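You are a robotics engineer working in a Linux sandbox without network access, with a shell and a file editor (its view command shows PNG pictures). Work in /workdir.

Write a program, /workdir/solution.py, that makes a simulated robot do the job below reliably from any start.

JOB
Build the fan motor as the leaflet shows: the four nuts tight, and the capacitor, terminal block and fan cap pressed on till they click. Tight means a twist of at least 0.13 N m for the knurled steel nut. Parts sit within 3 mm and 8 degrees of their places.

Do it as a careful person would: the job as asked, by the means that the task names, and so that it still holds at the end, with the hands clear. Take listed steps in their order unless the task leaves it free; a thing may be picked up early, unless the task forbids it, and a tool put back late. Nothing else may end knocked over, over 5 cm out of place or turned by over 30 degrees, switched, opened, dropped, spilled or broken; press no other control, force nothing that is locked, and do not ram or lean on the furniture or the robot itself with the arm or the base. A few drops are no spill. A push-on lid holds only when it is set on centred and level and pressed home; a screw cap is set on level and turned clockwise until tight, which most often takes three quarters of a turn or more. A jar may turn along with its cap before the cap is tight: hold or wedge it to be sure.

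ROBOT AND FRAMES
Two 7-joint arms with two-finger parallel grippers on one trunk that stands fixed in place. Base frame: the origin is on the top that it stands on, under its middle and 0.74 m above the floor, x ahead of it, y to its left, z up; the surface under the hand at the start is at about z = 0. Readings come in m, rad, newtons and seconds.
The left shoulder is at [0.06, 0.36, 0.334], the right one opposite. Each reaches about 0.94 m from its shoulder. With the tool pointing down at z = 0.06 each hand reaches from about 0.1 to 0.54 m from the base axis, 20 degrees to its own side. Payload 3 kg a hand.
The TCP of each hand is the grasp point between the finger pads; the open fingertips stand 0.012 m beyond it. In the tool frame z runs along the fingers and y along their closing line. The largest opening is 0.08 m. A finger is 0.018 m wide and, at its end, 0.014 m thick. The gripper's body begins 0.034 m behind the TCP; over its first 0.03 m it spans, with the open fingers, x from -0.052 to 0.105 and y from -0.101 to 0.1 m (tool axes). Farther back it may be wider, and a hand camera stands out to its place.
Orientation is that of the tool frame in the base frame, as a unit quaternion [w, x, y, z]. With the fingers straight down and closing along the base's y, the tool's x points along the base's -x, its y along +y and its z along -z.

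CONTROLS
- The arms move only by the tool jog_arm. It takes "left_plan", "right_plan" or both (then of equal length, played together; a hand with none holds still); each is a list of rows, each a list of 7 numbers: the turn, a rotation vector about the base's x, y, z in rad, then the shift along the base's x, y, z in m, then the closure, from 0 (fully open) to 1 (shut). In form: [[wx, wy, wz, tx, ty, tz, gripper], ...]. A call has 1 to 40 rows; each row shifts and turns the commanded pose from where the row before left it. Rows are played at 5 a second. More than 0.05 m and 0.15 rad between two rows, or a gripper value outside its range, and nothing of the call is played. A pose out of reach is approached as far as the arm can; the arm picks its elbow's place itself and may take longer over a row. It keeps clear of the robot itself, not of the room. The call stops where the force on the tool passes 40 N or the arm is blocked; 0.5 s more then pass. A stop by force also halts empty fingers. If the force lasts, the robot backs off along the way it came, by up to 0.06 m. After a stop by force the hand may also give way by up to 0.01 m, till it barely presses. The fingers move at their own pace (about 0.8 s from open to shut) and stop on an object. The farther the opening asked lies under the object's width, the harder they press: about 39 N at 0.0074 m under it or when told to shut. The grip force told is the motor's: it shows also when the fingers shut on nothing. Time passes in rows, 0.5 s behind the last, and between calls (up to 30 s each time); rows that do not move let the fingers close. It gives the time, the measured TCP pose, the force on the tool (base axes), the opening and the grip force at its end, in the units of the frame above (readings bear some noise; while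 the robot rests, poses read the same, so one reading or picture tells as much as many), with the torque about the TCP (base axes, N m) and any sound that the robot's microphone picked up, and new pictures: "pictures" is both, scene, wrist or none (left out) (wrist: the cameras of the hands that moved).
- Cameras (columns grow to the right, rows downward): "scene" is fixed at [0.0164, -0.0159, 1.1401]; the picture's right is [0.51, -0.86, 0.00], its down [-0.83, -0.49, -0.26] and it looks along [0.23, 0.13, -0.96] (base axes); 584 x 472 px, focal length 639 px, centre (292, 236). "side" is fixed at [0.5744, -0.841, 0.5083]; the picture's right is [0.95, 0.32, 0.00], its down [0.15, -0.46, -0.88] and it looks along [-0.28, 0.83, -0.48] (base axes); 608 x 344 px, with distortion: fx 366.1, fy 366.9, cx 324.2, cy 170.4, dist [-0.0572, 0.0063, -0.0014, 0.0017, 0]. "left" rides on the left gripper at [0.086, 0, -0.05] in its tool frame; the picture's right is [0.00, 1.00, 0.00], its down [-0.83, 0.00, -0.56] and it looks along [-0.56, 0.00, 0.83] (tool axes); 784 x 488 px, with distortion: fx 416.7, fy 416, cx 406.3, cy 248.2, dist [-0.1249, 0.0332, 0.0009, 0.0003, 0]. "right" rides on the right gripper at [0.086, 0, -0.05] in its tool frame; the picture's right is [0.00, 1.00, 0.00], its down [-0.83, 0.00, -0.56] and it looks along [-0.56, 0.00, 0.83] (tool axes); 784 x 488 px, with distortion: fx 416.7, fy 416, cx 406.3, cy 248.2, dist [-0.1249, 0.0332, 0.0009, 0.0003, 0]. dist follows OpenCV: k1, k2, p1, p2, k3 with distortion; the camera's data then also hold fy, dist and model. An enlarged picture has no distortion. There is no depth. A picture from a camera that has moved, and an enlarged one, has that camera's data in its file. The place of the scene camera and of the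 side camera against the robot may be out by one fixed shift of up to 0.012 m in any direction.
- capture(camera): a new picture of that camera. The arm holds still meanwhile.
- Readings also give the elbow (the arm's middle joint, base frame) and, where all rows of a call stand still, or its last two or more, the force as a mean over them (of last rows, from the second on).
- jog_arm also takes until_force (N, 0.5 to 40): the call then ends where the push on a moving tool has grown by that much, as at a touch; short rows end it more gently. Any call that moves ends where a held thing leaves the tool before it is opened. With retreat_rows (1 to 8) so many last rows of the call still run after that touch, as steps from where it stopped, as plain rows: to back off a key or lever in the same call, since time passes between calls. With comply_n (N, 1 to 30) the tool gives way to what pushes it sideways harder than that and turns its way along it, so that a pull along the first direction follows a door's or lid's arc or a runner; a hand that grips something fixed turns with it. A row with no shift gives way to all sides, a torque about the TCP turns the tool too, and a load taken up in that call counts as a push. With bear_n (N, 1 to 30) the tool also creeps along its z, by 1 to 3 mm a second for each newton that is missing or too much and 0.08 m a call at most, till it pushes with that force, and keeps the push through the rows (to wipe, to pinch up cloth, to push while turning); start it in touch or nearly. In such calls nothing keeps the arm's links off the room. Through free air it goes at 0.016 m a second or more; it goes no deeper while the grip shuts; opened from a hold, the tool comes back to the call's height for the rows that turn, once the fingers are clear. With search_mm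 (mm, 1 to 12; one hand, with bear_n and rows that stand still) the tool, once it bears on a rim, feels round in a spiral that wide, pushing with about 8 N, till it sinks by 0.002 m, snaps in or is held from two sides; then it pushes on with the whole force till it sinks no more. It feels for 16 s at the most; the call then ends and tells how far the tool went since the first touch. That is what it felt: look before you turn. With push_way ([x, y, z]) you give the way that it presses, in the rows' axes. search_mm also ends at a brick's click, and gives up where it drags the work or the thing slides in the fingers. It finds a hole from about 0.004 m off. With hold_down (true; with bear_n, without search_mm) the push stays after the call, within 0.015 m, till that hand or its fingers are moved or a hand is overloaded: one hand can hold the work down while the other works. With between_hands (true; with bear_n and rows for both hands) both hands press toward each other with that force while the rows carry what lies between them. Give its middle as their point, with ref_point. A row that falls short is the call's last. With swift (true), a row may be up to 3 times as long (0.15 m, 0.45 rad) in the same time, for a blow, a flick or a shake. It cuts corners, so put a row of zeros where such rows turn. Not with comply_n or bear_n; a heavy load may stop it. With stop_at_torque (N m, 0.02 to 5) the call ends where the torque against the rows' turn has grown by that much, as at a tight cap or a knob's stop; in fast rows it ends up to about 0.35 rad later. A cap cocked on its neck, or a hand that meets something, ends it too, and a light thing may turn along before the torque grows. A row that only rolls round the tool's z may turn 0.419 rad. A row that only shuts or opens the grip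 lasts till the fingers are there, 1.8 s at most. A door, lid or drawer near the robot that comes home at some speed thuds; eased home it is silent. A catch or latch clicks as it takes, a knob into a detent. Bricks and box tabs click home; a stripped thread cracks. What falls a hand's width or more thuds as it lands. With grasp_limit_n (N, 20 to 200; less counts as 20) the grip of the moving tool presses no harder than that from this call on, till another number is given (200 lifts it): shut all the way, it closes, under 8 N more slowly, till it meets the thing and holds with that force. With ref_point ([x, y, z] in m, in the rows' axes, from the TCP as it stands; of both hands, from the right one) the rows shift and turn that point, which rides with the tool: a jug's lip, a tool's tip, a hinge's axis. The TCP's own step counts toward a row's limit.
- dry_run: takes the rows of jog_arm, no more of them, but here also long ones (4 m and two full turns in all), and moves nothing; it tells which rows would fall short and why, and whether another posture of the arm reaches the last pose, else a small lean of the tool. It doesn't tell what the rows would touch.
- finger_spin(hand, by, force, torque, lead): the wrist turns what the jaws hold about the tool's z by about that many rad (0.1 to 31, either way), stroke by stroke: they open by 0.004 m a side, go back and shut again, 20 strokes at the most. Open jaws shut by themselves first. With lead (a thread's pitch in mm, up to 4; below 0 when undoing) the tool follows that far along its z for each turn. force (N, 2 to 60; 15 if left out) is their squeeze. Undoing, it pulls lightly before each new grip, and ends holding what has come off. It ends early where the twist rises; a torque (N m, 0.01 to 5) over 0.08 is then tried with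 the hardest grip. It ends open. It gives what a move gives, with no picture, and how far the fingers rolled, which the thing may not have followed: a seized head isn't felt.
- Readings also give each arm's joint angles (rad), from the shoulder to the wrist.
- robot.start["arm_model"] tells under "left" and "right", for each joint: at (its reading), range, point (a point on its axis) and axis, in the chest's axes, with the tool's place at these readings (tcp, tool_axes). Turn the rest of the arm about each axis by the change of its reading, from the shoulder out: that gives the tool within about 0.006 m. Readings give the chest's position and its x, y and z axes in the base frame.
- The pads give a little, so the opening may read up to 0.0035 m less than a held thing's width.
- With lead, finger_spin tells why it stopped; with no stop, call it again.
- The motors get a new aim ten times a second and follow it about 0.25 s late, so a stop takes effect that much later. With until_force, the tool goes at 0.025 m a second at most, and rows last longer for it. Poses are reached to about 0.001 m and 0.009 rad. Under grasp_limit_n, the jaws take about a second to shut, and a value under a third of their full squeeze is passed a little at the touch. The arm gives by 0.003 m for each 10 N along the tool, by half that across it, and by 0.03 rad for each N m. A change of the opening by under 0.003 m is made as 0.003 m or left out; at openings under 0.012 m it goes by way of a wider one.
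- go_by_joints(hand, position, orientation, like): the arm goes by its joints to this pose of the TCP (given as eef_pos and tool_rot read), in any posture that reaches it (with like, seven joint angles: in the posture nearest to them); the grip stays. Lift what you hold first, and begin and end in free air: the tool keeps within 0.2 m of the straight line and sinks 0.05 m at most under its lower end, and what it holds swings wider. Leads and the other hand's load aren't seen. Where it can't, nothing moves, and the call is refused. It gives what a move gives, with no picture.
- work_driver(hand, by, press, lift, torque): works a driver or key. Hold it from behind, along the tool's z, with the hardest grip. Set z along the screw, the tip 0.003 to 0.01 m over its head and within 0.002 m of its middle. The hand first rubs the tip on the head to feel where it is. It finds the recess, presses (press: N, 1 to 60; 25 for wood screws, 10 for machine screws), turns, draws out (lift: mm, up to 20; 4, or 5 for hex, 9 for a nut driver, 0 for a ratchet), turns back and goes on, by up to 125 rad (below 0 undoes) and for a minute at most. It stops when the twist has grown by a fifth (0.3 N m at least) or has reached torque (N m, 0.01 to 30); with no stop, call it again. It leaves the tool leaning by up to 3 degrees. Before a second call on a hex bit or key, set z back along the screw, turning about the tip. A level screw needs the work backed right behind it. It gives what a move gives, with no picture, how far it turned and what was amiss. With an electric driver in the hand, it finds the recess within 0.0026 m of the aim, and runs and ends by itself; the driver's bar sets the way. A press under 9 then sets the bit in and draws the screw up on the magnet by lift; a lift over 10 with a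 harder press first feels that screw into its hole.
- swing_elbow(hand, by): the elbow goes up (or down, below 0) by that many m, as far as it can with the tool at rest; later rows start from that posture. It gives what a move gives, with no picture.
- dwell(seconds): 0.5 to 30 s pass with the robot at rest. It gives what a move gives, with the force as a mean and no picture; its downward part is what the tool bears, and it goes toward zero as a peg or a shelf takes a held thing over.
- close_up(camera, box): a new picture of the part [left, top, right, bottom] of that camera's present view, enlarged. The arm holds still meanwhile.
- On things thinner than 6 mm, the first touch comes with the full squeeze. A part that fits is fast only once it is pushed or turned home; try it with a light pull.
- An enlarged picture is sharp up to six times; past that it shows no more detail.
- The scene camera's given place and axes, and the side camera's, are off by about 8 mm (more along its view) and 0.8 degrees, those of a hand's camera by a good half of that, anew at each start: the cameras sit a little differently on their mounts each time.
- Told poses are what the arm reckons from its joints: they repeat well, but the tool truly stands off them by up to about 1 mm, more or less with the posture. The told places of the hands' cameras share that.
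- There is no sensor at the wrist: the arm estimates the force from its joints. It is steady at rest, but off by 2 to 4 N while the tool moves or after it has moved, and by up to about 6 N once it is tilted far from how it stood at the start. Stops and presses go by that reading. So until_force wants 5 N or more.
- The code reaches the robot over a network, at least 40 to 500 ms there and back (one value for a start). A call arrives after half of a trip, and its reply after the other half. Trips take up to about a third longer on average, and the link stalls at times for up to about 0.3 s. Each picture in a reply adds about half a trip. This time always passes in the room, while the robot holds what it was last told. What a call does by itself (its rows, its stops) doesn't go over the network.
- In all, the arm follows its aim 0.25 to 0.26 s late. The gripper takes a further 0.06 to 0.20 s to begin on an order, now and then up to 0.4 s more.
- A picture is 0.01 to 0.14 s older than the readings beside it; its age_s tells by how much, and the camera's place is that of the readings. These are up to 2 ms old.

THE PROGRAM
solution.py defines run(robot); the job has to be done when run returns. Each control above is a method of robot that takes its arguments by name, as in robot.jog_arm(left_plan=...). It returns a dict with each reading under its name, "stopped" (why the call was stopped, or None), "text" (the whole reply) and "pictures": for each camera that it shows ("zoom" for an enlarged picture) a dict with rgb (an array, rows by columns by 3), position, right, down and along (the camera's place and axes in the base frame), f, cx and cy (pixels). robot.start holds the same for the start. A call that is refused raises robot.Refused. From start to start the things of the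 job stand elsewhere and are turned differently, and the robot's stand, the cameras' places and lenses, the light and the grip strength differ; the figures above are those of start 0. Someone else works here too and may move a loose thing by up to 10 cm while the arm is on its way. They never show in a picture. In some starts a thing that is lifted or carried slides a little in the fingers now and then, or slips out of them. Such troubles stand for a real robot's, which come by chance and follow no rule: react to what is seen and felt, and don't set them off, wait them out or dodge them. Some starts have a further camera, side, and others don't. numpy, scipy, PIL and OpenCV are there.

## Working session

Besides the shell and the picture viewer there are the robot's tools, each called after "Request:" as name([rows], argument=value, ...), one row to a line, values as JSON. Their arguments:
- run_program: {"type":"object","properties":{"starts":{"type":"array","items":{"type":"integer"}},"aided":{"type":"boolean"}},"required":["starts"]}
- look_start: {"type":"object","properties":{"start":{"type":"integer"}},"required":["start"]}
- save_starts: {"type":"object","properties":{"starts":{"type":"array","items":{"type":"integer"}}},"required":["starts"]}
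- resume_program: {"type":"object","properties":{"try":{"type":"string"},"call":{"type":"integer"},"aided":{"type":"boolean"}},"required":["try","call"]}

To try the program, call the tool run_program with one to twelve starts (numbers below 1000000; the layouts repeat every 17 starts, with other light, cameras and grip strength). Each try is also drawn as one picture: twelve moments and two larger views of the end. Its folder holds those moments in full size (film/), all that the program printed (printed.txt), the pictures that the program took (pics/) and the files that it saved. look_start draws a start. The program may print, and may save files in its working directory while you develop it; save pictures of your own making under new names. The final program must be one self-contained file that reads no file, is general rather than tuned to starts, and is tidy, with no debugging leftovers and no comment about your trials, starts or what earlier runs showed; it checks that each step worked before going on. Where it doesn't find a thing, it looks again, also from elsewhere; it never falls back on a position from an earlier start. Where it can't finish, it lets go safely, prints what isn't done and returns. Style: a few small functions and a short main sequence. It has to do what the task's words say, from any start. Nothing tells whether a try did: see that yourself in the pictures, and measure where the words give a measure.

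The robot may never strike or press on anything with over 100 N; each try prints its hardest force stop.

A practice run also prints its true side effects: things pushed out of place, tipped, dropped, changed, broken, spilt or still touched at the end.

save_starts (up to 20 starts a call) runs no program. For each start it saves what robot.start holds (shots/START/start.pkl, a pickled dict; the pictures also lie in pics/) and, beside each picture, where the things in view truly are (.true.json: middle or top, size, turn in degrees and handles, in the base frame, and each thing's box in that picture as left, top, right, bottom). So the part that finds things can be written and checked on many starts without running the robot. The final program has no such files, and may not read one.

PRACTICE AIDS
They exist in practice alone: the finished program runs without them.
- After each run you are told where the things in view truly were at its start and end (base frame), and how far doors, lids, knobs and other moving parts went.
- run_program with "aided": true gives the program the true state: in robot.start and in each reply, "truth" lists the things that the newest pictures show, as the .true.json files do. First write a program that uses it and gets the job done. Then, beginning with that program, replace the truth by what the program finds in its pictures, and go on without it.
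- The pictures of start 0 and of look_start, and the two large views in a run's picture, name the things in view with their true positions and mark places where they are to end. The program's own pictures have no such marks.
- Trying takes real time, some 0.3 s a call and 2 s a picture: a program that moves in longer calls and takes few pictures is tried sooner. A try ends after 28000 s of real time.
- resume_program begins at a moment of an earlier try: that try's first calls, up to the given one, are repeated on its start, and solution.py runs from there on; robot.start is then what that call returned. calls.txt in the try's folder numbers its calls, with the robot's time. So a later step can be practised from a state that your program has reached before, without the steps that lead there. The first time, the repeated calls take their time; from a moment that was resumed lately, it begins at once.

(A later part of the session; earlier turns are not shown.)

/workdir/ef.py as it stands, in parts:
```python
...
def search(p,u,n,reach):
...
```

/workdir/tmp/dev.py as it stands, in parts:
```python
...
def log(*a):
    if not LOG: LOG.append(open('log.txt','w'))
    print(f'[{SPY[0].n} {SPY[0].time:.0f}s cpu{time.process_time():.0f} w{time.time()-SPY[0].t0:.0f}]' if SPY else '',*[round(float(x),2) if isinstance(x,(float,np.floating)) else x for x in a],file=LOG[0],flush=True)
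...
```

View /workdir/runs/026_start19/film.png

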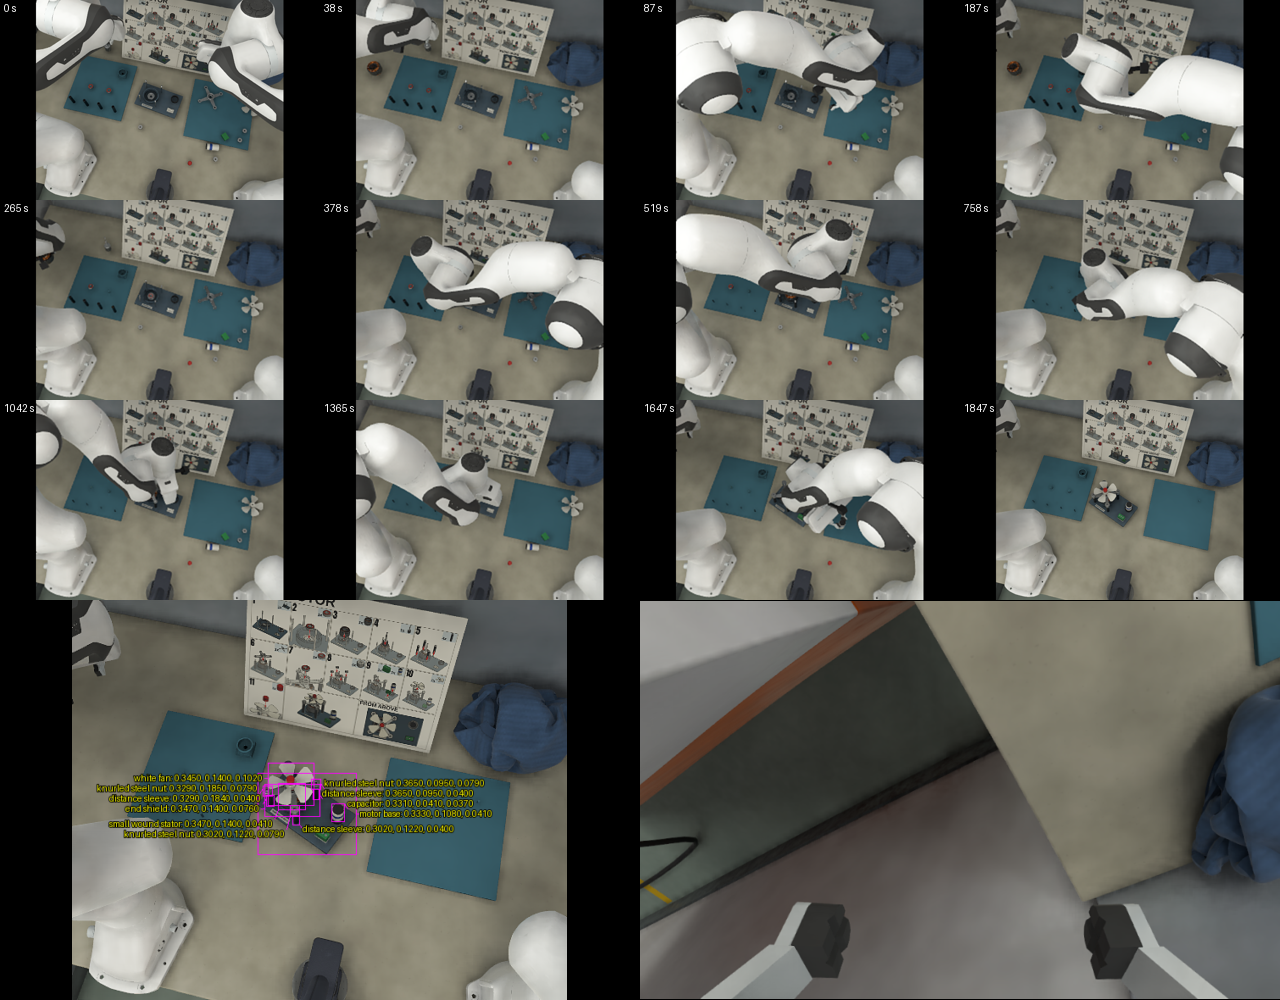

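```bash
cd /workdir && for d in runs/026_*; do echo $d $(stat -c %y $d/log.txt | cut -c12-19) $(tail -1 $d/log.txt | cut -c1-40); done; cat runs/026_start19/log.txt | sed -n '150,400p' | grep -v -E "see (recognise|check_load)|held" | cut -c1-215 | head -150
```

```text
runs/026_start17 15:46:23 [336 652s cpu188 w1391] TROUBLE the fing
runs/026_start19 16:52:41 [608 1838s cpu257 w5413] at [348.8
runs/026_start22 16:36:32 [490 1516s cpu230 w4402] TROUBLE it foun
runs/026_start23 17:02:19 [664 2090s cpu345 w5993] proud cap 0.0
runs/026_start24 17:40:12 [723 2764s cpu355 w8224] TROUBLE the cap
runs/026_start25 17:19:38 [729 2269s cpu349 w7033] set down [189
runs/026_start27 15:33:50 [127 292s cpu136 w682] TROUBLE the stato
runs/026_start28 17:06:09 [759 2271s cpu406 w6176] proud cap -0.
[276 544s cpu146 w1301]    > jog_arm {'until_force': 7} stopped in row 26 (left hand): 
[276 544s cpu146 w1301]      at [365.5 123.6 100.3] [-0.6  0.1  3.9] [0.0, -0.02, -0.02] gap 29.2
[277 546s cpu146 w1305]      at [365.4 123.8 100. ] [-2.3  1.7  8.7] [-0.03, 0.01, -0.01] gap 29.2
[278 548s cpu146 w1316]    > jog_arm {'bear_n': 10, 'search_mm': 3} the left tool went since the first touch: [-0.0003, 0.0008, -0.0126]
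[278 548s cpu146 w1316]      at [365.1 124.8  87.5] [-0.5 -1.6  3.5] [0.13, -0.05, -0.03] gap 29.2
[278 548s cpu146 w1316]   lowered [0.84 1.48 0.16] [-0.5 -1.6  3.5] [ 0.68  0.09 -0.03  2.77 -0.01  0.28  0.53] ''
[279 550s cpu146 w1320]   let go 33.1 [-0.3 -1.8  3.5] ''
[281 551s cpu147 w1325]   proud shield 0.55 fit 0.76 like 0.56 clear 0.89 [ 0.07  0.07  0.36 11.48  4.39 -7.19] ERR[-0.9 -0.3 -0.8]t0
[282 553s cpu147 w1328] STEP 8 bearing
[286 571s cpu158 w1365] PICK left bearing [349.51 384.53  15.95] top [352.39 386.89 210.  ] tool [  349.77   384.74    27.94  1895.63 -2470.3      1.44] [-0.92 -0.92  0.96  2.93  0.85  1.08  0.58]
[289 573s cpu159 w1371]   see refine bearing fit 0.82 like 0.85 clear 1.0 [348.9  384.74  12.06   2.93  -4.62 100.08] d [-0.3  0.1 -0.5] ERR[-1.1 -0.3 -1.4]t0
[291 577s cpu159 w1377]   see refine bearing fit 0.8 like 0.85 clear 1.0 [349.13 384.71  12.39   0.31  -1.66 100.06] d [ 0.25 -0.03  0.32] ERR[-0.9 -0.3 -1.1]t0
[292 578s cpu159 w1379]   gripped bearing 20.5 want 21.92 N 42.8 [-0.3  0.   0.3]
[294 582s cpu159 w1388] SET left
[302 598s cpu160 w1420]    > jog_arm {'until_force': 6} stopped in row 14 (left hand): 
[302 598s cpu160 w1420]      at [189.8  14.3  14.2] [0.2 0.2 1.9] [0.01, 0.12, 0.02] gap 20.5
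[305 602s cpu160 w1427]   set down [189.73  15.01   2.81] [-0. -0.  1.]
[306 607s cpu164 w1436] PICK left bearing [189.73  15.01   2.81] top [189.73  15.01 210.  ] tool [  189.73    15.01    14.81  -810.29 -3035.3     -0.  ] [ 1.16 -0.34  0.06  2.79  0.02  0.69  0.68]
[309 609s cpu164 w1441]   see refine bearing fit 0.54 like 0.81 clear 1.0 [  188.69    14.21    -0.15   -12.83    -5.28 -1830.71] d [-0.11  0.14  0.46] ERR[-0.3 -0.8 -0.7]t0
[311 612s cpu164 w1447]   see refine bearing fit 0.18 like 0.8 clear 1.0 [  188.85    14.22    -0.31    -5.12    -7.71 -1830.71] d [ 0.13 -0.01 -0.16] ERR[-0.2 -0.8 -0.8]t0
[311 612s cpu164 w1447] TROUBLE the bearing is not where it was in advance take_part pick refine
[315 627s cpu168 w1468] PICK left bearing [188.72  14.25   3.35] top [188.72  14.25 210.  ] tool [  188.72    14.25    15.35  -810.28 -3035.3      0.  ] [ 1.21 -0.34  0.    2.79 -0.    0.69  0.69]
[318 629s cpu168 w1474]   see refine bearing fit 0.57 like 0.82 clear 1.0 [  189.02    14.27    -0.31   -10.96    -7.12 -1830.68] d [0.04 0.07 0.03] ERR[ 0.  -0.7 -0.8]t0
[320 633s cpu168 w1479]   see refine bearing fit 0.63 like 0.84 clear 1.0 [  189.11    14.41    -0.29    -3.66    -8.71 -1830.72] d [0.07 0.13 0.02] ERR[ 0.1 -0.6 -0.8]t0
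[321 634s cpu168 w1481]   gripped bearing 20.5 want 21.92 N 42.9 [-0.8 -0.6  2. ]
[323 638s cpu169 w1487] INSTALL left bearing (-35, 0, 79)
[326 641s cpu169 w1497]   see check_base base fit 0.83 like 0.66 clear 0.57 [  359.3     89.97     0.04    -0.13    -0.84 -1712.38] d [0.06 0.03 0.04] ERR[-0.7 -0.   0. ]t0
[329 643s cpu170 w1504]   see check_base base fit 0.81 like 0.64 clear 0.55 [  359.24    89.99    -0.13    -0.1     -1.33 -1712.44] d [-0.09  0.06 -0.13] ERR[-0.8  0.  -0.1]t0
[330 649s cpu170 w1518]    > jog_arm {'until_force': 7} stopped in row 23 (left hand): 
[330 649s cpu170 w1518]      at [365.3 124.5  97.2] [ 0.6 -0.3  1.5] [0.08, 0.15, -0.04] gap 20.5
[330 649s cpu170 w1518]   lowered [ 0.96  0.21 -0.2 ] [ 0.6 -0.3  1.5] [0.64 0.06 0.02 2.77 0.01 0.32 1.02] ''
[331 651s cpu170 w1525]   let go 24.5 [ 0.7 -0.2  0.9] ''
[333 652s cpu170 w1531]   proud bearing 0.11 fit 0.93 like 0.82 clear 0.72 [ 0.09  0.03  0.05 -4.04 -0.53  0.  ] ERR[-0.9 -0.3 -0.7]t0
[334 654s cpu170 w1533] STEP 9 nut
[337 676s cpu184 w1572] PICK right nut [226.9  134.68   5.58] top [228.5  133.99 210.  ] tool [  227.02   134.63    16.58   810.66 -3025.36   -11.74] [ 1.27  0.09 -0.03  2.3   0.02  0.75  0.7 ]
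[340 679s cpu184 w1579]   see refine nut fit 0.76 like 0.73 clear 1.0 [ 227.7   135.48   -0.95   -1.5    -1.23 -100.02] d [-0.   -0.07  0.07] ERR[ 0.7  0.5 -1.5]t0
[342 682s cpu184 w1585]   see refine nut fit 0.31 like 0.55 clear 1.0 [ 227.68  135.43   -0.88   -5.64   -3.65 -100.02] d [-0.03 -0.02  0.08] ERR[ 0.7  0.5 -1.4]t0
[343 684s cpu184 w1587]   gripped nut 16.9 want 18.0 N 43.2 [-1.1 -1.9 -1.3]
[345 688s cpu185 w1597] INSTALL right nut (-69, -34, 73)
[348 691s cpu185 w1607]   see check_base base fit 0.76 like 0.69 clear 0.59 [  359.84    90.19    -0.1      0.2      0.58 -1713.11] d [ 0.61  0.18 -0.1 ] ERR[-0.2  0.2 -0.1]t0
[351 693s cpu186 w1616]   see check_base base fit 0.8 like 0.57 clear 0.5 [  359.65    90.11    -0.73    -0.63    -1.2  -1711.83] d [-0.2  -0.03 -0.73] ERR[-0.4  0.2 -0.7]t0
[352 697s cpu186 w1625]    > jog_arm {'until_force': 7} stopped in row 8 (right hand): 
[352 697s cpu186 w1625]      at [335.2 163.3  94. ] [ 0.4 -1.7 -1. ] [0.33, 0.17, 0.15] gap 16.9
[352 697s cpu186 w1625]   lowered [ 0.18  0.05 -0.85] [ 0.4 -1.7 -1. ] [ 1.1   0.49 -0.01  2.06  0.01  0.59  1.47] ''
[353 698s cpu186 w1629]   let go 24.8 [ 0.2 -1.7 -1. ] ''
[354 758s cpu186 w1772]    > finger_spin {'by': 16, 'force': 35, 'torque': 0.17} fingers rolled: 16.005
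[354 758s cpu186 w1772]    > finger_spin {'by': 16, 'force': 35, 'torque': 0.17} strokes: 6
[354 758s cpu186 w1772]      at [336.2 162.6  91.8] [ 0.6 -1.9 -1.7] [0.22, 0.11, 0.06] gap 28.1
[355 818s cpu186 w1980]    > finger_spin {'by': 16, 'force': 35, 'torque': 0.17} fingers rolled: 16.005
[355 818s cpu186 w1980]    > finger_spin {'by': 16, 'force': 35, 'torque': 0.17} strokes: 6
[355 818s cpu186 w1980]      at [335.1 163.5  91.2] [ 0.6 -1.3 -0.5] [0.07, 0.05, -0.05] gap 28.1
[356 853s cpu186 w2129]    > finger_spin {'by': 16, 'force': 35, 'torque': 0.17} fingers rolled: 5.637
[356 853s cpu186 w2129]    > finger_spin {'by': 16, 'force': 35, 'torque': 0.17} strokes: 4
[356 853s cpu186 w2129]    > finger_spin {'by': 16, 'force': 35, 'torque': 0.17} stopped: the twist at the wrist rose to the torque asked for
[356 853s cpu186 w2129]      at [335.3 163.   90.3] [ 0.3 -1.8  0.1] [0.33, 0.0, 0.01] gap 28.1
[357 864s cpu186 w2175]    > finger_spin {'by': 16, 'force': 35, 'torque': 0.17} fingers rolled: 0.035
[357 864s cpu186 w2175]    > finger_spin {'by': 16, 'force': 35, 'torque': 0.17} strokes: 2
[357 864s cpu186 w2175]    > finger_spin {'by': 16, 'force': 35, 'torque': 0.17} stopped: the twist at the wrist rose to the torque asked for
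[357 864s cpu186 w2175]      at [335.2 163.   90.1] [-0.1 -1.1 -0.7] [0.23, 0.11, 0.13] gap 28.1
[358 885s cpu186 w2266]    > finger_spin {'by': 2, 'force': 60, 'torque': 0.3} fingers rolled: 2.007
[358 885s cpu186 w2266]    > finger_spin {'by': 2, 'force': 60, 'torque': 0.3} strokes: 3
[358 885s cpu186 w2266]      at [335.3 162.9  89.9] [ 1.5 -0.8 -1.8] [0.14, 0.08, 0.05] gap 27.0
[360 887s cpu186 w2271]   proud nut 0.13 fit 0.87 like 0.72 clear 0.94 [-0.05 -0.3   0.03  6.93  0.05  0.  ] ERR[ 0.7  0.3 -0.3]t0
[361 889s cpu186 w2275] STEP 10 nut
[365 908s cpu196 w2315] PICK left nut [ 170.09 -180.89    6.79] top [ 171.62 -178.59  210.  ] tool [  170.2   -180.71    17.79   408.38 -3102.04    22.67] [ 1.26  0.16  0.1   2.21 -0.    0.76  1.62]
[368 910s cpu196 w2323]   see refine nut fit 0.67 like 0.66 clear 1.0 [ 169.81 -180.23   -0.19  -24.86  -16.05  100.17] d [-0.13  0.27  0.09] ERR[-0.3 -0.1 -0.7]t0
[370 914s cpu196 w2330]   see refine nut fit 0.61 like 0.64 clear 1.0 [ 169.42 -179.87   -0.04    1.27    1.93  100.18] d [-0.26  0.19  0.16] ERR[-0.6  0.1 -0.5]t0
[371 915s cpu196 w2333]   gripped nut 16.9 want 17.98 N 43.1 [ 0.6 -1.1  1.7]
[373 919s cpu197 w2344] INSTALL left nut (-1, 34, 73)
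[376 923s cpu197 w2357]   see check_base base fit 0.86 like 0.63 clear 0.57 [  358.66    89.84    -0.01    -0.39    -0.23 -1707.89] d [-0.99 -0.26 -0.01] ERR[-1.3 -0.1 -0. ]t0
[379 925s cpu198 w2366]   see check_base base fit 0.81 like 0.61 clear 0.53 [  358.58    89.92    -0.19    -0.43    -0.24 -1707.3 ] d [-0.07  0.1  -0.19] ERR[-1.4 -0.1 -0.2]t0
[380 929s cpu198 w2376]    > jog_arm {'until_force': 7} stopped in row 8 (left hand): 
[380 929s cpu198 w2376]      at [393.9  86.4  94.9] [-0.6 -0.8  3.2] [0.11, -0.13, -0.05] gap 16.9
[380 929s cpu198 w2376]   lowered [ 1.02  0.8  -0.04] [-0.6 -0.8  3.2] [ 0.68  0.16  0.01  2.62 -0.    0.35  0.3 ] ''
[381 930s cpu198 w2379]   let go 24.8 [-0.5 -0.2  1.9] ''
[383 983s cpu198 w2511]    > finger_spin {'by': 16, 'force': 35, 'torque': 0.17} fingers rolled: 16.005
[383 983s cpu198 w2511]    > finger_spin {'by': 16, 'force': 35, 'torque': 0.17} strokes: 6
[383 983s cpu198 w2511]      at [393.6  86.4  92.4] [-0.4 -1.5  0.9] [0.28, -0.02, -0.1] gap 28.1
[384 1042s cpu198 w2701]    > finger_spin {'by': 16, 'force': 35, 'torque': 0.17} fingers rolled: 16.005
[384 1042s cpu198 w2701]    > finger_spin {'by': 16, 'force': 35, 'torque': 0.17} strokes: 6
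[384 1042s cpu198 w2701]      at [393.3  86.8  91. ] [-0.7  0.1  1.7] [0.08, -0.08, -0.08] gap 28.1
[385 1076s cpu198 w2846]    > finger_spin {'by': 16, 'force': 35, 'torque': 0.17} fingers rolled: 5.515
[385 1076s cpu198 w2846]    > finger_spin {'by': 16, 'force': 35, 'torque': 0.17} strokes: 4
[385 1076s cpu198 w2846]    > finger_spin {'by': 16, 'force': 35, 'torque': 0.17} stopped: the twist at the wrist rose to the torque asked for
[385 1076s cpu198 w2846]      at [393.2  86.7  90.8] [ 0.4 -1.3  0.3] [0.12, 0.12, -0.04] gap 27.7
[386 1088s cpu198 w2899]    > finger_spin {'by': 16, 'force': 35, 'torque': 0.17} fingers rolled: 0.035
[386 1088s cpu198 w2899]    > finger_spin {'by': 16, 'force': 35, 'torque': 0.17} strokes: 2
[386 1088s cpu198 w2899]    > finger_spin {'by': 16, 'force': 35, 'torque': 0.17} stopped: the twist at the wrist rose to the torque asked for
[386 1088s cpu198 w2899]      at [393.3  86.7  90.6] [ 0.1 -0.5  1.3] [0.0, 0.03, -0.15] gap 27.0
[387 1101s cpu198 w2957]    > finger_spin {'by': 2, 'force': 60, 'torque': 0.3} fingers rolled: 0.035
[387 1101s cpu198 w2957]    > finger_spin {'by': 2, 'force': 60, 'torque': 0.3} strokes: 2
[387 1101s cpu198 w2957]    > finger_spin {'by': 2, 'force': 60, 'torque': 0.3} stopped: the twist at the wrist rose to the torque asked for
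[387 1101s cpu198 w2957]      at [393.1  86.6  90.4] [ 0.2 -0.2  0.6] [-0.05, 0.03, -0.01] gap 27.7
[389 1103s cpu198 w2964]   proud nut -0.25 fit 0.92 like 0.83 clear 0.91 [ 0.29  0.09 -0.41 -2.28  9.92 -0.01] ERR[-1.6 -0.7  0.3]t0
[390 1104s cpu198 w2968] STEP 11 nut
[392 1117s cpu207 w3001] PICK left nut [ 306.49 -273.67   11.25] top [ 304.22 -281.6   210.  ] tool [  306.31  -274.3     22.23 -2847.9   1179.71    10.4 ] [ 1.02  0.58  0.24  1.56 -0.2   1.07 -2.6 ]
[395 1119s cpu207 w3009]   see refine nut fit 0.91 like 0.8 clear 1.0 [ 306.18 -274.69    6.24    4.93   -7.52 -100.22] d [ 0.04 -0.39  0.86] ERR[-0.9 -0.7 -0.3]t0
[397 1122s cpu207 w3016]   see refine nut fit 0.5 like 0.65 clear 1.0 [ 305.76 -274.64    5.79   -7.37    4.73 -100.22] d [-0.33  0.13 -0.45] ERR[-1.2 -0.6 -0.7]t0
[398 1124s cpu207 w3020]   gripped nut 16.9 want 17.98 N 43.4 [ 0.7 -0.1  2.5]
[400 1128s cpu208 w3029] INSTALL left nut (-69, 34, 73)
[404 1134s cpu209 w3052]   see check_base base fit 0.86 like 0.67 clear 0.56 [  359.13    89.65    -0.76     0.16     0.04 -1705.27] d [ 0.54 -0.28 -0.76] ERR[-0.9 -0.4 -0.8]t0
[407 1136s cpu209 w3061]   see check_base base fit 0.74 like 0.53 clear 0.45 [  359.62    90.27     0.2      0.35     0.   -1702.89] d [0.48 0.62 0.2 ] ERR[-0.4  0.3  0.2]t0
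[408 1139s cpu209 w3071]    > jog_arm {'until_force': 7} stopped in row 8 (left hand): 
[408 1139s cpu209 w3071]      at [402.9 154.7  95.2] [-1.2 -2.1  1.6] [0.27, -0.05, 0.1] gap 16.9
[408 1139s cpu209 w3071]   lowered [ 0.28 -0.1  -0.58] [-1.2 -2.1  1.6] [ 0.52  0.1   0.01  2.73 -0.02  0.32 -2.45] ''
[409 1141s cpu209 w3076]   let go 24.8 [-0.4 -0.9  0.7] ''
[411 1202s cpu209 w3269]    > finger_spin {'by': 16, 'force': 35, 'torque': 0.17} fingers rolled: 16.005
[411 1202s cpu209 w3269]    > finger_spin {'by': 16, 'force': 35, 'torque': 0.17} strokes: 6
[411 1202s cpu209 w3269]      at [403.4 154.6  92.8] [-1.2 -0.3  1.7] [0.04, -0.2, -0.05] gap 28.1
[412 1261s cpu209 w3485]    > finger_spin {'by': 16, 'force': 35, 'torque': 0.17} fingers rolled: 16.005
[412 1261s cpu209 w3485]    > finger_spin {'by': 16, 'force': 35, 'torque': 0.17} strokes: 6
[412 1261s cpu209 w3485]      at [402.4 154.5  90.5] [-0.4 -1.5 -0.8] [0.31, 0.05, -0.14] gap 28.1
[413 1295s cpu209 w3629]    > finger_spin {'by': 16, 'force': 35, 'torque': 0.17} fingers rolled: 6.039
[413 1295s cpu209 w3629]    > finger_spin {'by': 16, 'force': 35, 'torque': 0.17} strokes: 4
[413 1295s cpu209 w3629]    > finger_spin {'by': 16, 'force': 35, 'torque': 0.17} stopped: the twist at the wrist rose to the torque asked for
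[413 1295s cpu209 w3629]      at [401.8 154.5  89.4] [-0.1 -1.3 -0.1] [0.2, 0.03, -0.04] gap 27.7
[414 1308s cpu210 w3682]    > finger_spin {'by': 16, 'force': 35, 'torque': 0.17} fingers rolled: 0.297
[414 1308s cpu210 w3682]    > finger_spin {'by': 16, 'force': 35, 'torque': 0.17} strokes: 2
[414 1308s cpu210 w3682]    > finger_spin {'by': 16, 'force': 35, 'torque': 0.17} stopped: the twist at the wrist rose to the torque asked for
[414 1308s cpu210 w3682]      at [402.  154.8  89.3] [-0.3 -2.5  1.6] [0.29, 0.02, -0.05] gap 27.0
[415 1332s cpu210 w3795]    > finger_spin {'by': 2, 'force': 60, 'torque': 0.3} fingers rolled: 1.99
[415 1332s cpu210 w3795]    > finger_spin {'by': 2, 'force': 60, 'torque': 0.3} strokes: 3
[415 1332s cpu210 w3795]      at [402.2 155.   89.3] [-1.1 -0.2  2. ] [0.18, -0.14, -0.04] gap 27.7
[417 1334s cpu210 w3801]   proud nut 0.24 fit 0.81 like 0.73 clear 0.96 [ 0.01  0.32  0.08 -9.13  5.08  0.  ] ERR[ 0.4 -0.8  0.7]t0
[418 1335s cpu210 w3804] STEP 12 nut
[420 1345s cpu216 w3825] PICK left nut [ 264.33 -259.38   10.83] top [ 264.22 -268.09  210.  ] tool [  264.32  -260.07    21.8  -2673.03  1543.6     47.12] [ 0.8   0.56  0.55  1.67 -0.35  1.06 -2.72]
[423 1347s cpu216 w3833]   see refine nut fit 0.89 like 0.79 clear 1.0 [ 263.8  -260.57    5.68    3.06   -1.71   -0.29] d [-0.26 -0.27  0.38] ERR[-1.2 -0.6 -0.8]t0
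[425 1351s cpu216 w3841]   see refine nut fit 0.47 like 0.68 clear 1.0 [ 263.79 -261.07    6.24   -8.81   12.64   -0.3 ] d [ 0.08 -0.43  0.56] ERR[-1.1 -1.  -0.3]t0
[426 1352s cpu216 w3844]   gripped nut 16.9 want 17.9 N 43.1 [ 1.  -1.2  2.3]
[428 1356s cpu218 w3858] INSTALL left nut (-1, -34, 73)
[432 1362s cpu219 w3883]   see check_base base fit 0.84 like 0.67 clear 0.58 [  359.42    90.44    -0.06     0.61     0.29 -1696.53] d [-0.21  0.14 -0.06] ERR[-0.6 -0.6 -0.1]t0
[435 1365s cpu219 w3895]   see check_base base fit 0.83 like 0.6 clear 0.54 [  359.32    90.43    -0.1      0.77    -0.05 -1695.89] d [-0.12 -0.03 -0.1 ] ERR[-0.7 -0.6 -0.1]t0
[436 1368s cpu219 w3906]    > jog_arm {'until_force': 7} stopped in row 8 (left hand): 
[436 1368s cpu219 w3906]      at [325.9  96.3  95.1] [ 0.1 -2.5  1.4] [0.47, 0.04, 0.1] gap 16.9
[436 1368s cpu219 w3906]   lowered [ 0.49  0.08 -0.19] [ 0.1 -2.5  1.4] [ 0.76  0.04  0.02  2.8  -0.02  0.29 -2.47] ''
[437 1370s cpu220 w3910]   let go 24.8 [ 0.1 -2.5  1.2] ''
[438 1428s cpu220 w4137]    > finger_spin {'by': 16, 'force': 35, 'torque': 0.17} fingers rolled: 16.005
[438 1428s cpu220 w4137]    > finger_spin {'by': 16, 'force': 35, 'torque': 0.17} strokes: 6
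[438 1428s cpu220 w4137]      at [325.9  96.4  93.9] [ 0.8 -0.7  0.7] [0.1, 0.14, 0.06] gap 28.1
[439 1486s cpu220 w4369]    > finger_spin {'by': 16, 'force': 35, 'torque': 0.17} fingers rolled: 16.005
[439 1486s cpu220 w4369]    > finger_spin {'by': 16, 'force': 35, 'torque': 0.17} strokes: 6
[439 1486s cpu220 w4369]      at [325.8  96.3  92.5] [-0.2 -1.   0.6] [0.23, 0.15, -0.02] gap 28.1
[440 1513s cpu220 w4477]    > finger_spin {'by': 16, 'force': 35, 'torque': 0.17} stopped: the force on the tool passed its limit at 43 N (the readings are from after the stop); the commanded pose is now the measure
[440 1513s cpu220 w4477]    > finger_spin {'by': 16, 'force': 35, 'torque': 0.17} fingers rolled: 6.021
[440 1513s cpu220 w4477]    > finger_spin {'by': 16, 'force': 35, 'torque': 0.17} strokes: 3
[440 1513s cpu220 w4477]      at [313.3 111.5  92.7] [-0.5 -2.7  0.6] [0.26, 0.05, -0.08] gap 27.7
[441 1521s cpu220 w4508]    > finger_spin {'by': 16, 'force': 35, 'torque': 0.17} stopped: the force on the tool passed its limit at 40 N (the readings are from after the stop); the commanded pose is now the measure
[441 1521s cpu220 w4508]    > finger_spin {'by': 16, 'force': 35, 'torque': 0.17} fingers rolled: 0.0
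[441 1521s cpu220 w4508]    > finger_spin {'by': 16, 'force': 35, 'torque': 0.17} strokes: 1
[441 1521s cpu220 w4508]      at [308.  114.5  92.4] [ 0.5 -2.9  1.9] [0.25, 0.15, 0.07] gap 16.6
```

```bash
cd /workdir && grep -n -E "passed its limit|blocked" runs/026_*/log.txt | cut -c1-220; sed -n '/^\[441 /,/^\[484 /p' runs/026_start19/log.txt | grep -v -E "held" | cut -c1-200 | head -50; sed -n '436,443p' runs/026_start19/calls.txt | cut -c1-300
```

```text
runs/026_start19/log.txt:322:[440 1513s cpu220 w4477]    > finger_spin {'by': 16, 'force': 35, 'torque': 0.17} stopped: the force on the tool passed its limit at 43 N (the readings are from after the stop); the commanded
runs/026_start19/log.txt:326:[441 1521s cpu220 w4508]    > finger_spin {'by': 16, 'force': 35, 'torque': 0.17} stopped: the force on the tool passed its limit at 40 N (the readings are from after the stop); the commanded
runs/026_start19/log.txt:330:[442 1524s cpu220 w4521]    > finger_spin {'by': 2, 'force': 60, 'torque': 0.3} stopped: the force on the tool passed its limit at 40 N (the readings are from after the stop); the commanded p
runs/026_start23/log.txt:188:[295 613s cpu179 w1475]    > jog_arm {'until_force': 7} stopped in row 23 (left hand): the force on the tool passed its limit at 40 N (the readings are from after the stop); the commanded pos
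runs/026_start23/log.txt:414:[544 1847s cpu288 w5322]    > jog_arm {'bear_n': 10, 'search_mm': 2} stopped in row 2 (left hand): the force on the tool passed its limit at 40 N (the readings are from after the stop); the c
runs/026_start23/log.txt:421:[550 1859s cpu288 w5363]    > jog_arm {'bear_n': 10, 'search_mm': 2} stopped in row 2 (left hand): the force on the tool passed its limit at 40 N (the readings are from after the stop); the c
runs/026_start24/log.txt:552:[582 2464s cpu261 w7491]    > jog_arm {'bear_n': 10, 'search_mm': 2} stopped in row 2 (left hand): the force on the tool passed its limit at 40 N (the readings are from after the stop); the c
runs/026_start25/log.txt:415:[543 1812s cpu265 w5354]    > jog_arm {'until_force': 8} stopped in row 13 (right hand): the force on the tool passed its limit at 40 N (the readings are from after the stop); the commanded p
runs/026_start28/log.txt:222:[322 697s cpu175 w1614]    > jog_arm {'until_force': 7} stopped in row 23 (left hand): the force on the tool passed its limit at 40 N (the readings are from after the stop); the commanded pos
[441 1521s cpu220 w4508]    > finger_spin {'by': 16, 'force': 35, 'torque': 0.17} stopped: the force on the tool passed its limit at 40 N (the readings are from after the stop); the commanded pose is 
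[441 1521s cpu220 w4508]    > finger_spin {'by': 16, 'force': 35, 'torque': 0.17} fingers rolled: 0.0
[441 1521s cpu220 w4508]    > finger_spin {'by': 16, 'force': 35, 'torque': 0.17} strokes: 1
[441 1521s cpu220 w4508]      at [308.  114.5  92.4] [ 0.5 -2.9  1.9] [0.25, 0.15, 0.07] gap 16.6
[442 1524s cpu220 w4521]    > finger_spin {'by': 2, 'force': 60, 'torque': 0.3} stopped: the force on the tool passed its limit at 40 N (the readings are from after the stop); the commanded pose is no
[442 1524s cpu220 w4521]    > finger_spin {'by': 2, 'force': 60, 'torque': 0.3} fingers rolled: 0.0
[442 1524s cpu220 w4521]    > finger_spin {'by': 2, 'force': 60, 'torque': 0.3} strokes: 0
[442 1524s cpu220 w4521]      at [304.2 118.4  92.4] [ 0.1 -1.9  4.2] [0.18, 0.19, 0.05] gap 16.6
[444 1525s cpu220 w4530]   proud nut 0.0 fit 0.18 like 0.19 clear 1.0 [ 0.05 -0.04 11.56 -1.73  8.72 -0.01] ERR[ 23.7 -26.4   0.4]t0
[445 1527s cpu220 w4533] STEP 13 block
[449 1538s cpu221 w4550] PICK left block [ 265.74 -202.97   13.2 ] top [ 212.83 -146.72  210.  ] tool [ 261.01 -197.94   22.86 1057.29 2445.98 -272.91] [ 1.96  0.05 -0.73  2.5  -0.87  0.22  1.24]
[450 1538s cpu221 w4552]   see recognise block fit 0.79 like 0.76 clear 1.0 [  271.12  -209.44    13.8    674.03 -1792.56 -1771.12] 
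[452 1540s cpu222 w4557]   see refine block fit 0.32 like 0.73 clear 1.0 [  271.94  -210.43    12.57   656.34 -1823.93 -1754.6 ] d [ 0.92 -0.9  -1.44] 
[454 1544s cpu222 w4563]   see refine block fit 0.0 like -0.38 clear 0.0 [  271.94  -210.43    12.57   656.34 -1823.93 -1754.6 ] d [0. 0. 0.] 
[455 1546s cpu222 w4567]   gripped block 25.9 want 26.4 N 42.7 [-0.7  0.3  2.4]
[457 1550s cpu222 w4575] SET left
[463 1559s cpu224 w4596]   see check_load block fit 0.8 like 0.75 clear 0.95 [  183.46    17.44    50.46    32.03   -76.36 -2084.2 ] d [ 0.85 -0.11 -0.21] 
[468 1569s cpu224 w4612]   set down [183.05  20.08   9.74] [-0.  0.  1.]
[472 1579s cpu225 w4627] PICK right block [183.05  20.08   9.74] top [183.05  20.08 210.  ] tool [  183.05    20.08    21.79 -1570.43  2720.91    -0.  ] [ 1.25 -0.24  0.01  2.7   0.01  0.69  0.21]
[473 1579s cpu225 w4628]   see recognise block fit 0.93 like 0.85 clear 1.0 [  184.84    18.66    -1.92   -16.06     1.09 -2093.2 ] 
[475 1581s cpu225 w4633]   see refine block fit 0.6 like 0.8 clear 1.0 [  184.61    18.15    -0.06    -7.85    -5.17 -2092.79] d [-0.31 -0.49  1.87] 
[477 1585s cpu225 w4640]   see refine block fit 0.51 like 0.79 clear 1.0 [  184.71    18.37    -0.58    -5.95    -0.35 -2091.87] d [ 0.1   0.17 -0.52] 
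[478 1586s cpu225 w4643]   gripped block 13.7 want 14.8 N 43.2 [ 0.5 -0.3 -0.6]
[480 1590s cpu225 w4650] INSTALL right block (62, -28, 14.8)
[482 1592s cpu226 w4655]   see check_load block fit 0.73 like 0.72 clear 0.89 [  323.53    32.25   187.83   -17.83   -14.28 -1692.44] d [-0.33  0.1  -0.07] 
[483 1592s cpu226 w4658]   see check_base base fit 0.08 like 0.11 clear 0.47 [  360.03    94.79     2.98    -0.      -0.01 -1693.85] d [0.7  4.36 2.98] ERR[ 27.  -13.2   3. ]t0
[483 1592s cpu226 w4658] TROUBLE the base has been moved in build advance install check_base
[483 1592s cpu226 w4658] FIND base [359.3   90.41  40.9 ]
[486 1597s cpu227 w4668]   see find_base_again base fit 0.8 like 0.44 clear 0.68 [  331.64   108.14     0.14    -0.34     0.11 -1950.18] ERR[-1.4  0.1  0.1]t0
[486 1597s cpu227 w4668] INSTALL right block (62, -28, 14.8)
[489 1602s cpu228 w4679]   see check_load block fit 0.72 like 0.76 clear 0.89 [  282.48    61.74   187.75   -23.19   -10.48 -1947.62] d [ 0.09  0.15 -0.16] 
[490 1602s cpu228 w4681]   see check_base base fit 0.55 like 0.44 clear 0.47 [  331.15   107.74    -0.64    -0.1     -0.15 -1949.08] d [-0.47 -0.41 -0.64] ERR[-1.8 -0.3 -0.6]t0
[492 1605s cpu228 w4687]   see check_load block fit 0.76 like 0.72 clear 0.86 [  282.62    59.99    30.03    -5.82   -17.18 -1945.08] d [ 0.14  0.13 -0.09] 
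[493 1605s cpu228 w4690]   see check_base base fit 0.5 like 0.33 clear 0.34 [  330.98   107.72    -0.88     0.52    -0.07 -1946.74] d [-0.19 -0.02 -0.88] ERR[-2.  -0.3 -0.9]t0
[494 1608s cpu228 w4698]    > jog_arm {'until_force': 7} stopped in row 9 (right hand): 
[494 1608s cpu228 w4698]      at [282.9  61.6  39.8] [ 0.7 -1.4 -1.7] [0.26, -0.03, 0.07] gap 13.7
[494 1608s cpu228 w4698]   lowered [0.31 0.68 3.31] [ 0.7 -1.4 -1.7] [ 1.28  0.41 -0.16  2.44  0.21  0.29 -0.26] ''
[495 1610s cpu228 w4704]    > jog_arm {'bear_n': 12} heard: snap
[495 1610s cpu228 w4704]      at [282.9  61.5  36.7] [-0.7 -3.4 12.6] [0.19, 0.11, 0.14] gap 13.7
[496 1611s cpu228 w4709]   let go 17.6 [ 0.4 -1.8 -1.9] 'snap'
[499 1614s cpu228 w4714]   proud block 2.09 fit 0.68 like 0.77 clear 0.96 [ -0.17   0.01   1.91   0.73 -12.36   0.76] 
[500 1616s cpu228 w4716] STEP 14 capacitor
[502 1625s cpu230 w4727] PICK right capacitor [ 213.64 -161.01   12.13] top [203.6  -74.14 210.  ] tool [ 212.09 -147.54   16.82 1796.8  2016.63 -491.15] [ 1.35 -0.21 -0.12  2.61 -0.26  1.24 -3.44]
[503 1625s cpu231 w4729]   see recognise capacitor fit 0.88 like 0.85 clear 1.0 [  216.69  -185.87    11.2  -1294.65  1161.63  1284.47] ERR[ 0.  -1.5 -1. ]t90
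[505 1627s cpu231 w4733]   see refine capacitor fit 0.74 like 0.84 clear 1.0 [  216.76  -185.74    11.27 -1292.67  1161.44  1284.09] d [0.11 0.13 0.11] ERR[ 0.2 -1.4 -0.9]t90
[506 1631s cpu231 w4737]    > jog_arm {'until_force': 8} stopped in row 14 (right hand): 
[506 1631s cpu231 w4737]      at [ 213.2 -148.1   21.1] [ 0.1 -1.   1.4] [-0.01, -0.07, -0.03] gap 42.1
[508 1632s cpu231 w4740]   see refine capacitor fit 0.51 like 0.73 clear 1.0 [  216.79  -185.85    11.28 -1295.44  1162.41  1283.87] d [-0.   -0.11 -0.05] ERR[ 0.1 -1.5 -0.9]t90
[509 1633s cpu231 w4742]   gripped capacitor 23.4 want 25.0 N 42.8 [ 0.4 -0.9 -0.9]
[511 1637s cpu231 w4751] SET right
436 1369.5 s jog_arm
437 1427.5 s finger_spin
438 1486.0 s finger_spin
439 1513.1 s finger_spin
440 1521.2 s finger_spin
441 1523.5 s finger_spin
442 1525.2 s jog_arm
443 1525.4 s close_up
```

```bash
cd /workdir && cat > tmp/spins.py <<'EOF'
import re,sys,glob
for d in sys.argv[1:]:
    L=open(d+'/log.txt').read().split('\n'); out=[]
    for i,l in enumerate(L):
        if 'INSTALL' in l and ' nut' in l: out.append('\n '+d[-7:]+l.split(']')[0].split()[0]+l.split('INSTALL')[1])
        if 'lowered' in l and out and 'nut' in [x for x in L[:i] if 'INSTALL' in x][-1]: out.append('q'+re.sub(r'\s+',' ',l.split('] [')[-1].split(']')[0]))
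        m=re.search(r'fingers rolled: ([\d.-]+)',l)
        if m:
            blk=' '.join(L[i-1:i+4]); n=l.split()[0]; blk=' '.join(x for x in L[i-2:i+5] if x.startswith(n+' '))
            z=re.search(r' at \[ *\S+ +\S+ +([\d.]+)',blk)
            out.append('%.1f%s@%s'%(float(m[1]),'T' if 'twist' in blk else 'F' if 'force on' in blk else '',z[1] if z else ''))
        if 'proud nut' in l: out.append('proud '+l.split('proud nut')[1].split()[0])
    print(*out)
EOF
python3 tmp/spins.py runs/026_start{19,22,23,24,25,28}
```

```text
 start19[345 right nut (-69, -34, 73) q 1.1 0.49 -0.01 2.06 0.01 0.59 1.47 16.0@91.8 16.0@91.2 5.6T@90.3 0.0T@90.1 2.0@89.9 proud 0.13 
 start19[373 left nut (-1, 34, 73) q 0.68 0.16 0.01 2.62 -0. 0.35 0.3  16.0@92.4 16.0@91. 5.5T@90.8 0.0T@90.6 0.0T@90.4 proud -0.25 
 start19[400 left nut (-69, 34, 73) q 0.52 0.1 0.01 2.73 -0.02 0.32 -2.45 16.0@92.8 16.0@90.5 6.0T@89.4 0.3T@89.3 2.0@89.3 proud 0.24 
 start19[428 left nut (-1, -34, 73) q 0.76 0.04 0.02 2.8 -0.02 0.29 -2.47 16.0@93.9 16.0@92.5 6.0F@92.7 0.0F@92.4 0.0F@92.4 proud 0.0

 start22[291 right nut (-69, -34, 73) q 1.07 0.22 0.05 2.52 -0.02 0.39 1.4  16.0@92.4 16.0@90.5 6.0T@89.7 0.0T@89.5 2.0@89.5 proud -0.0 
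 start22[323 left nut (-1, 34, 73) q 0.9 0.2 0.04 2.55 -0.04 0.4 -0.58 16.0@91.6 16.0@90.8 6.0T@90.3 0.0T@90.1 2.0@89.8 proud 0.0 
 start22[352 left nut (-69, 34, 73) q 0.85 0.1 0. 2.73 0.01 0.31 -2.02 16.0@90.9 16.0@88.9 6.4T@88.6 0.0T@88.4 2.0@88.8 proud 0.0 
 start22[399 left nut (-1, -34, 73) q 1.03 0.12 0.05 2.67 -0.01 0.34 -1.76 16.0@92.4 16.0@90.1 6.0T@89.2 0.0T@89.1 0.8T@88.9 proud 0.0

 start23[310 right nut (-69, -34, 73) q 1.14 0.41 0.07 2.2 -0.06 0.54 -1.63 16.0@92.9 16.0@92.1 5.9T@91.2 1.4T@91.3 2.0@91.4 proud 0.07 
 start23[338 left nut (-1, 34, 73) q 0.8 0.06 -0.01 2.79 0.02 0.29 0.53 16.0@92.8 16.0@91.2 6.1T@91. 1.4T@91.1 2.0@91.2 proud -0.93 
 start23[415 right nut (-69, 34, 73) q 1.05 0.47 0.05 2.1 -0.04 0.58 -0.45 16.0@93.1 16.0@90.8 6.0T@89.5 6.4T@88.2 2.0@88.1 proud 0.0 
 start23[463 right nut (-1, -34, 73) q 0.99 0.28 0.16 2.43 -0.09 0.44 1.21 16.0@92.5 16.0@90.5 6.2T@90. 0.9T@89.9 2.0@89.7 proud 0.27

 start24[281 left nut (-69, -34, 73) q 0.95 0.25 -0.01 2.48 0.01 0.41 -0.74 16.0@92.2 16.0@91. 6.1T@90.4 0.0T@90.3 2.0@89.9 proud -0.0 
 start24[316 right nut (-1, 34, 73) q 0.62 0.15 0.04 2.64 -0.01 0.35 -0.82 16.0@93.2 16.0@91.1 6.0T@90.6 0.0T@90.5 2.0@90.6 proud 0.21 
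 start24[403 right nut (-69, 34, 73) q 0.83 0.25 -0.06 2.48 0.06 0.42 1.59 16.0@92.5 16.0@90.5 5.6T@89.9 1.1T@90. 2.0@89.8 proud 0.61 
 start24[452 left nut (-1, -34, 73) q 1. 0.35 0.03 2.3 -0.02 0.49 -1.93 16.0@92.4 16.0@89.3 6.4T@88.4 0.0T@88.2 2.0@88.5 proud 2.88 1.6T@93.5 0.6T@93.6 0.6T@94.2 0.0T@94.1 0.9T@94.6 0.8T@94.6 0.0T@94.4 0.9T@94.1 1.7T@93.9 3.1T@94.8 3.1T@95.4 0.0T@95.3 0.0T@95.1 0.7T@95.2 0.0T@95. 2.3T@95. 2.0@95.5 proud 3.92 0.0T@93.8 1.7T@93.8 4.0T@94.4 0.7T@94.2 1.5T@94.5 1.6T@94.6 6.2@96.2 0.3T@95.5 0.0T@95.4 0.7T@94.7 0.0T@94.5 2.4T@94.2 0.0T@94.1 0.8T@93.6 0.0T@93.4 0.9T@93.3 2.1T@93.3 0.8T@93.5 2.0@94.1

 start25[288 left nut (-69, -34, 73) q 0.9 0.11 -0.04 2.71 0.02 0.32 0.63 16.0@91.6 16.0@91. 7.4T@92.7 0.6T@93.2 1.1@91. proud 0.0 
 start25[316 left nut (-1, 34, 73) q 0.94 0.28 -0.1 2.43 0.06 0.43 -0.74 16.0@90.5 16.0@89.5 6.0T@89.1 0.0T@89. 2.0@89.4 proud 0.0 
 start25[366 left nut (-69, 34, 73) q 0.74 0.18 -0.01 2.6 -0.02 0.36 -0.79 16.0@91.8 16.0@90.3 5.8T@89.8 0.0T@89.6 2.0@90. proud -0.63 
 start25[401 right nut (-1, -34, 73) q 0.9 0.18 0.04 2.58 -0. 0.38 0.64 16.0@91. 16.0@87.9 6.2T@86.5 1.4T@86.4 2.0@86.4 proud 1.96

 start28[338 right nut (-69, -34, 73) q 1.19 0.45 0.03 2.13 -0.03 0.56 -1.61 16.0@94.3 16.0@92.8 5.4T@93.2 0.0T@93.3 2.0@93. proud 0.0 
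 start28[364 right nut (-1, 34, 73) q 1. 0.37 0.06 2.26 -0.03 0.51 1.38 16.0@92.7 16.0@91.6 5.7T@90.6 0.0T@90.5 2.0@90.4 proud 0.25 
 start28[389 right nut (-69, 34, 73) q 1.07 0.5 0.04 2.03 -0.02 0.61 0.9  16.0@92.7 16.0@92. 5.9T@90.6 0.2T@90.6 2.0@90.5 proud 0.45 
 start28[434 right nut (-1, -34, 73) q 1.11 0.31 0.07 2.36 -0.05 0.47 -0.33 16.0@95.4 16.0@93.3 5.7T@92.4 0.0T@92.4 2.0@92.5 proud -0.0
```

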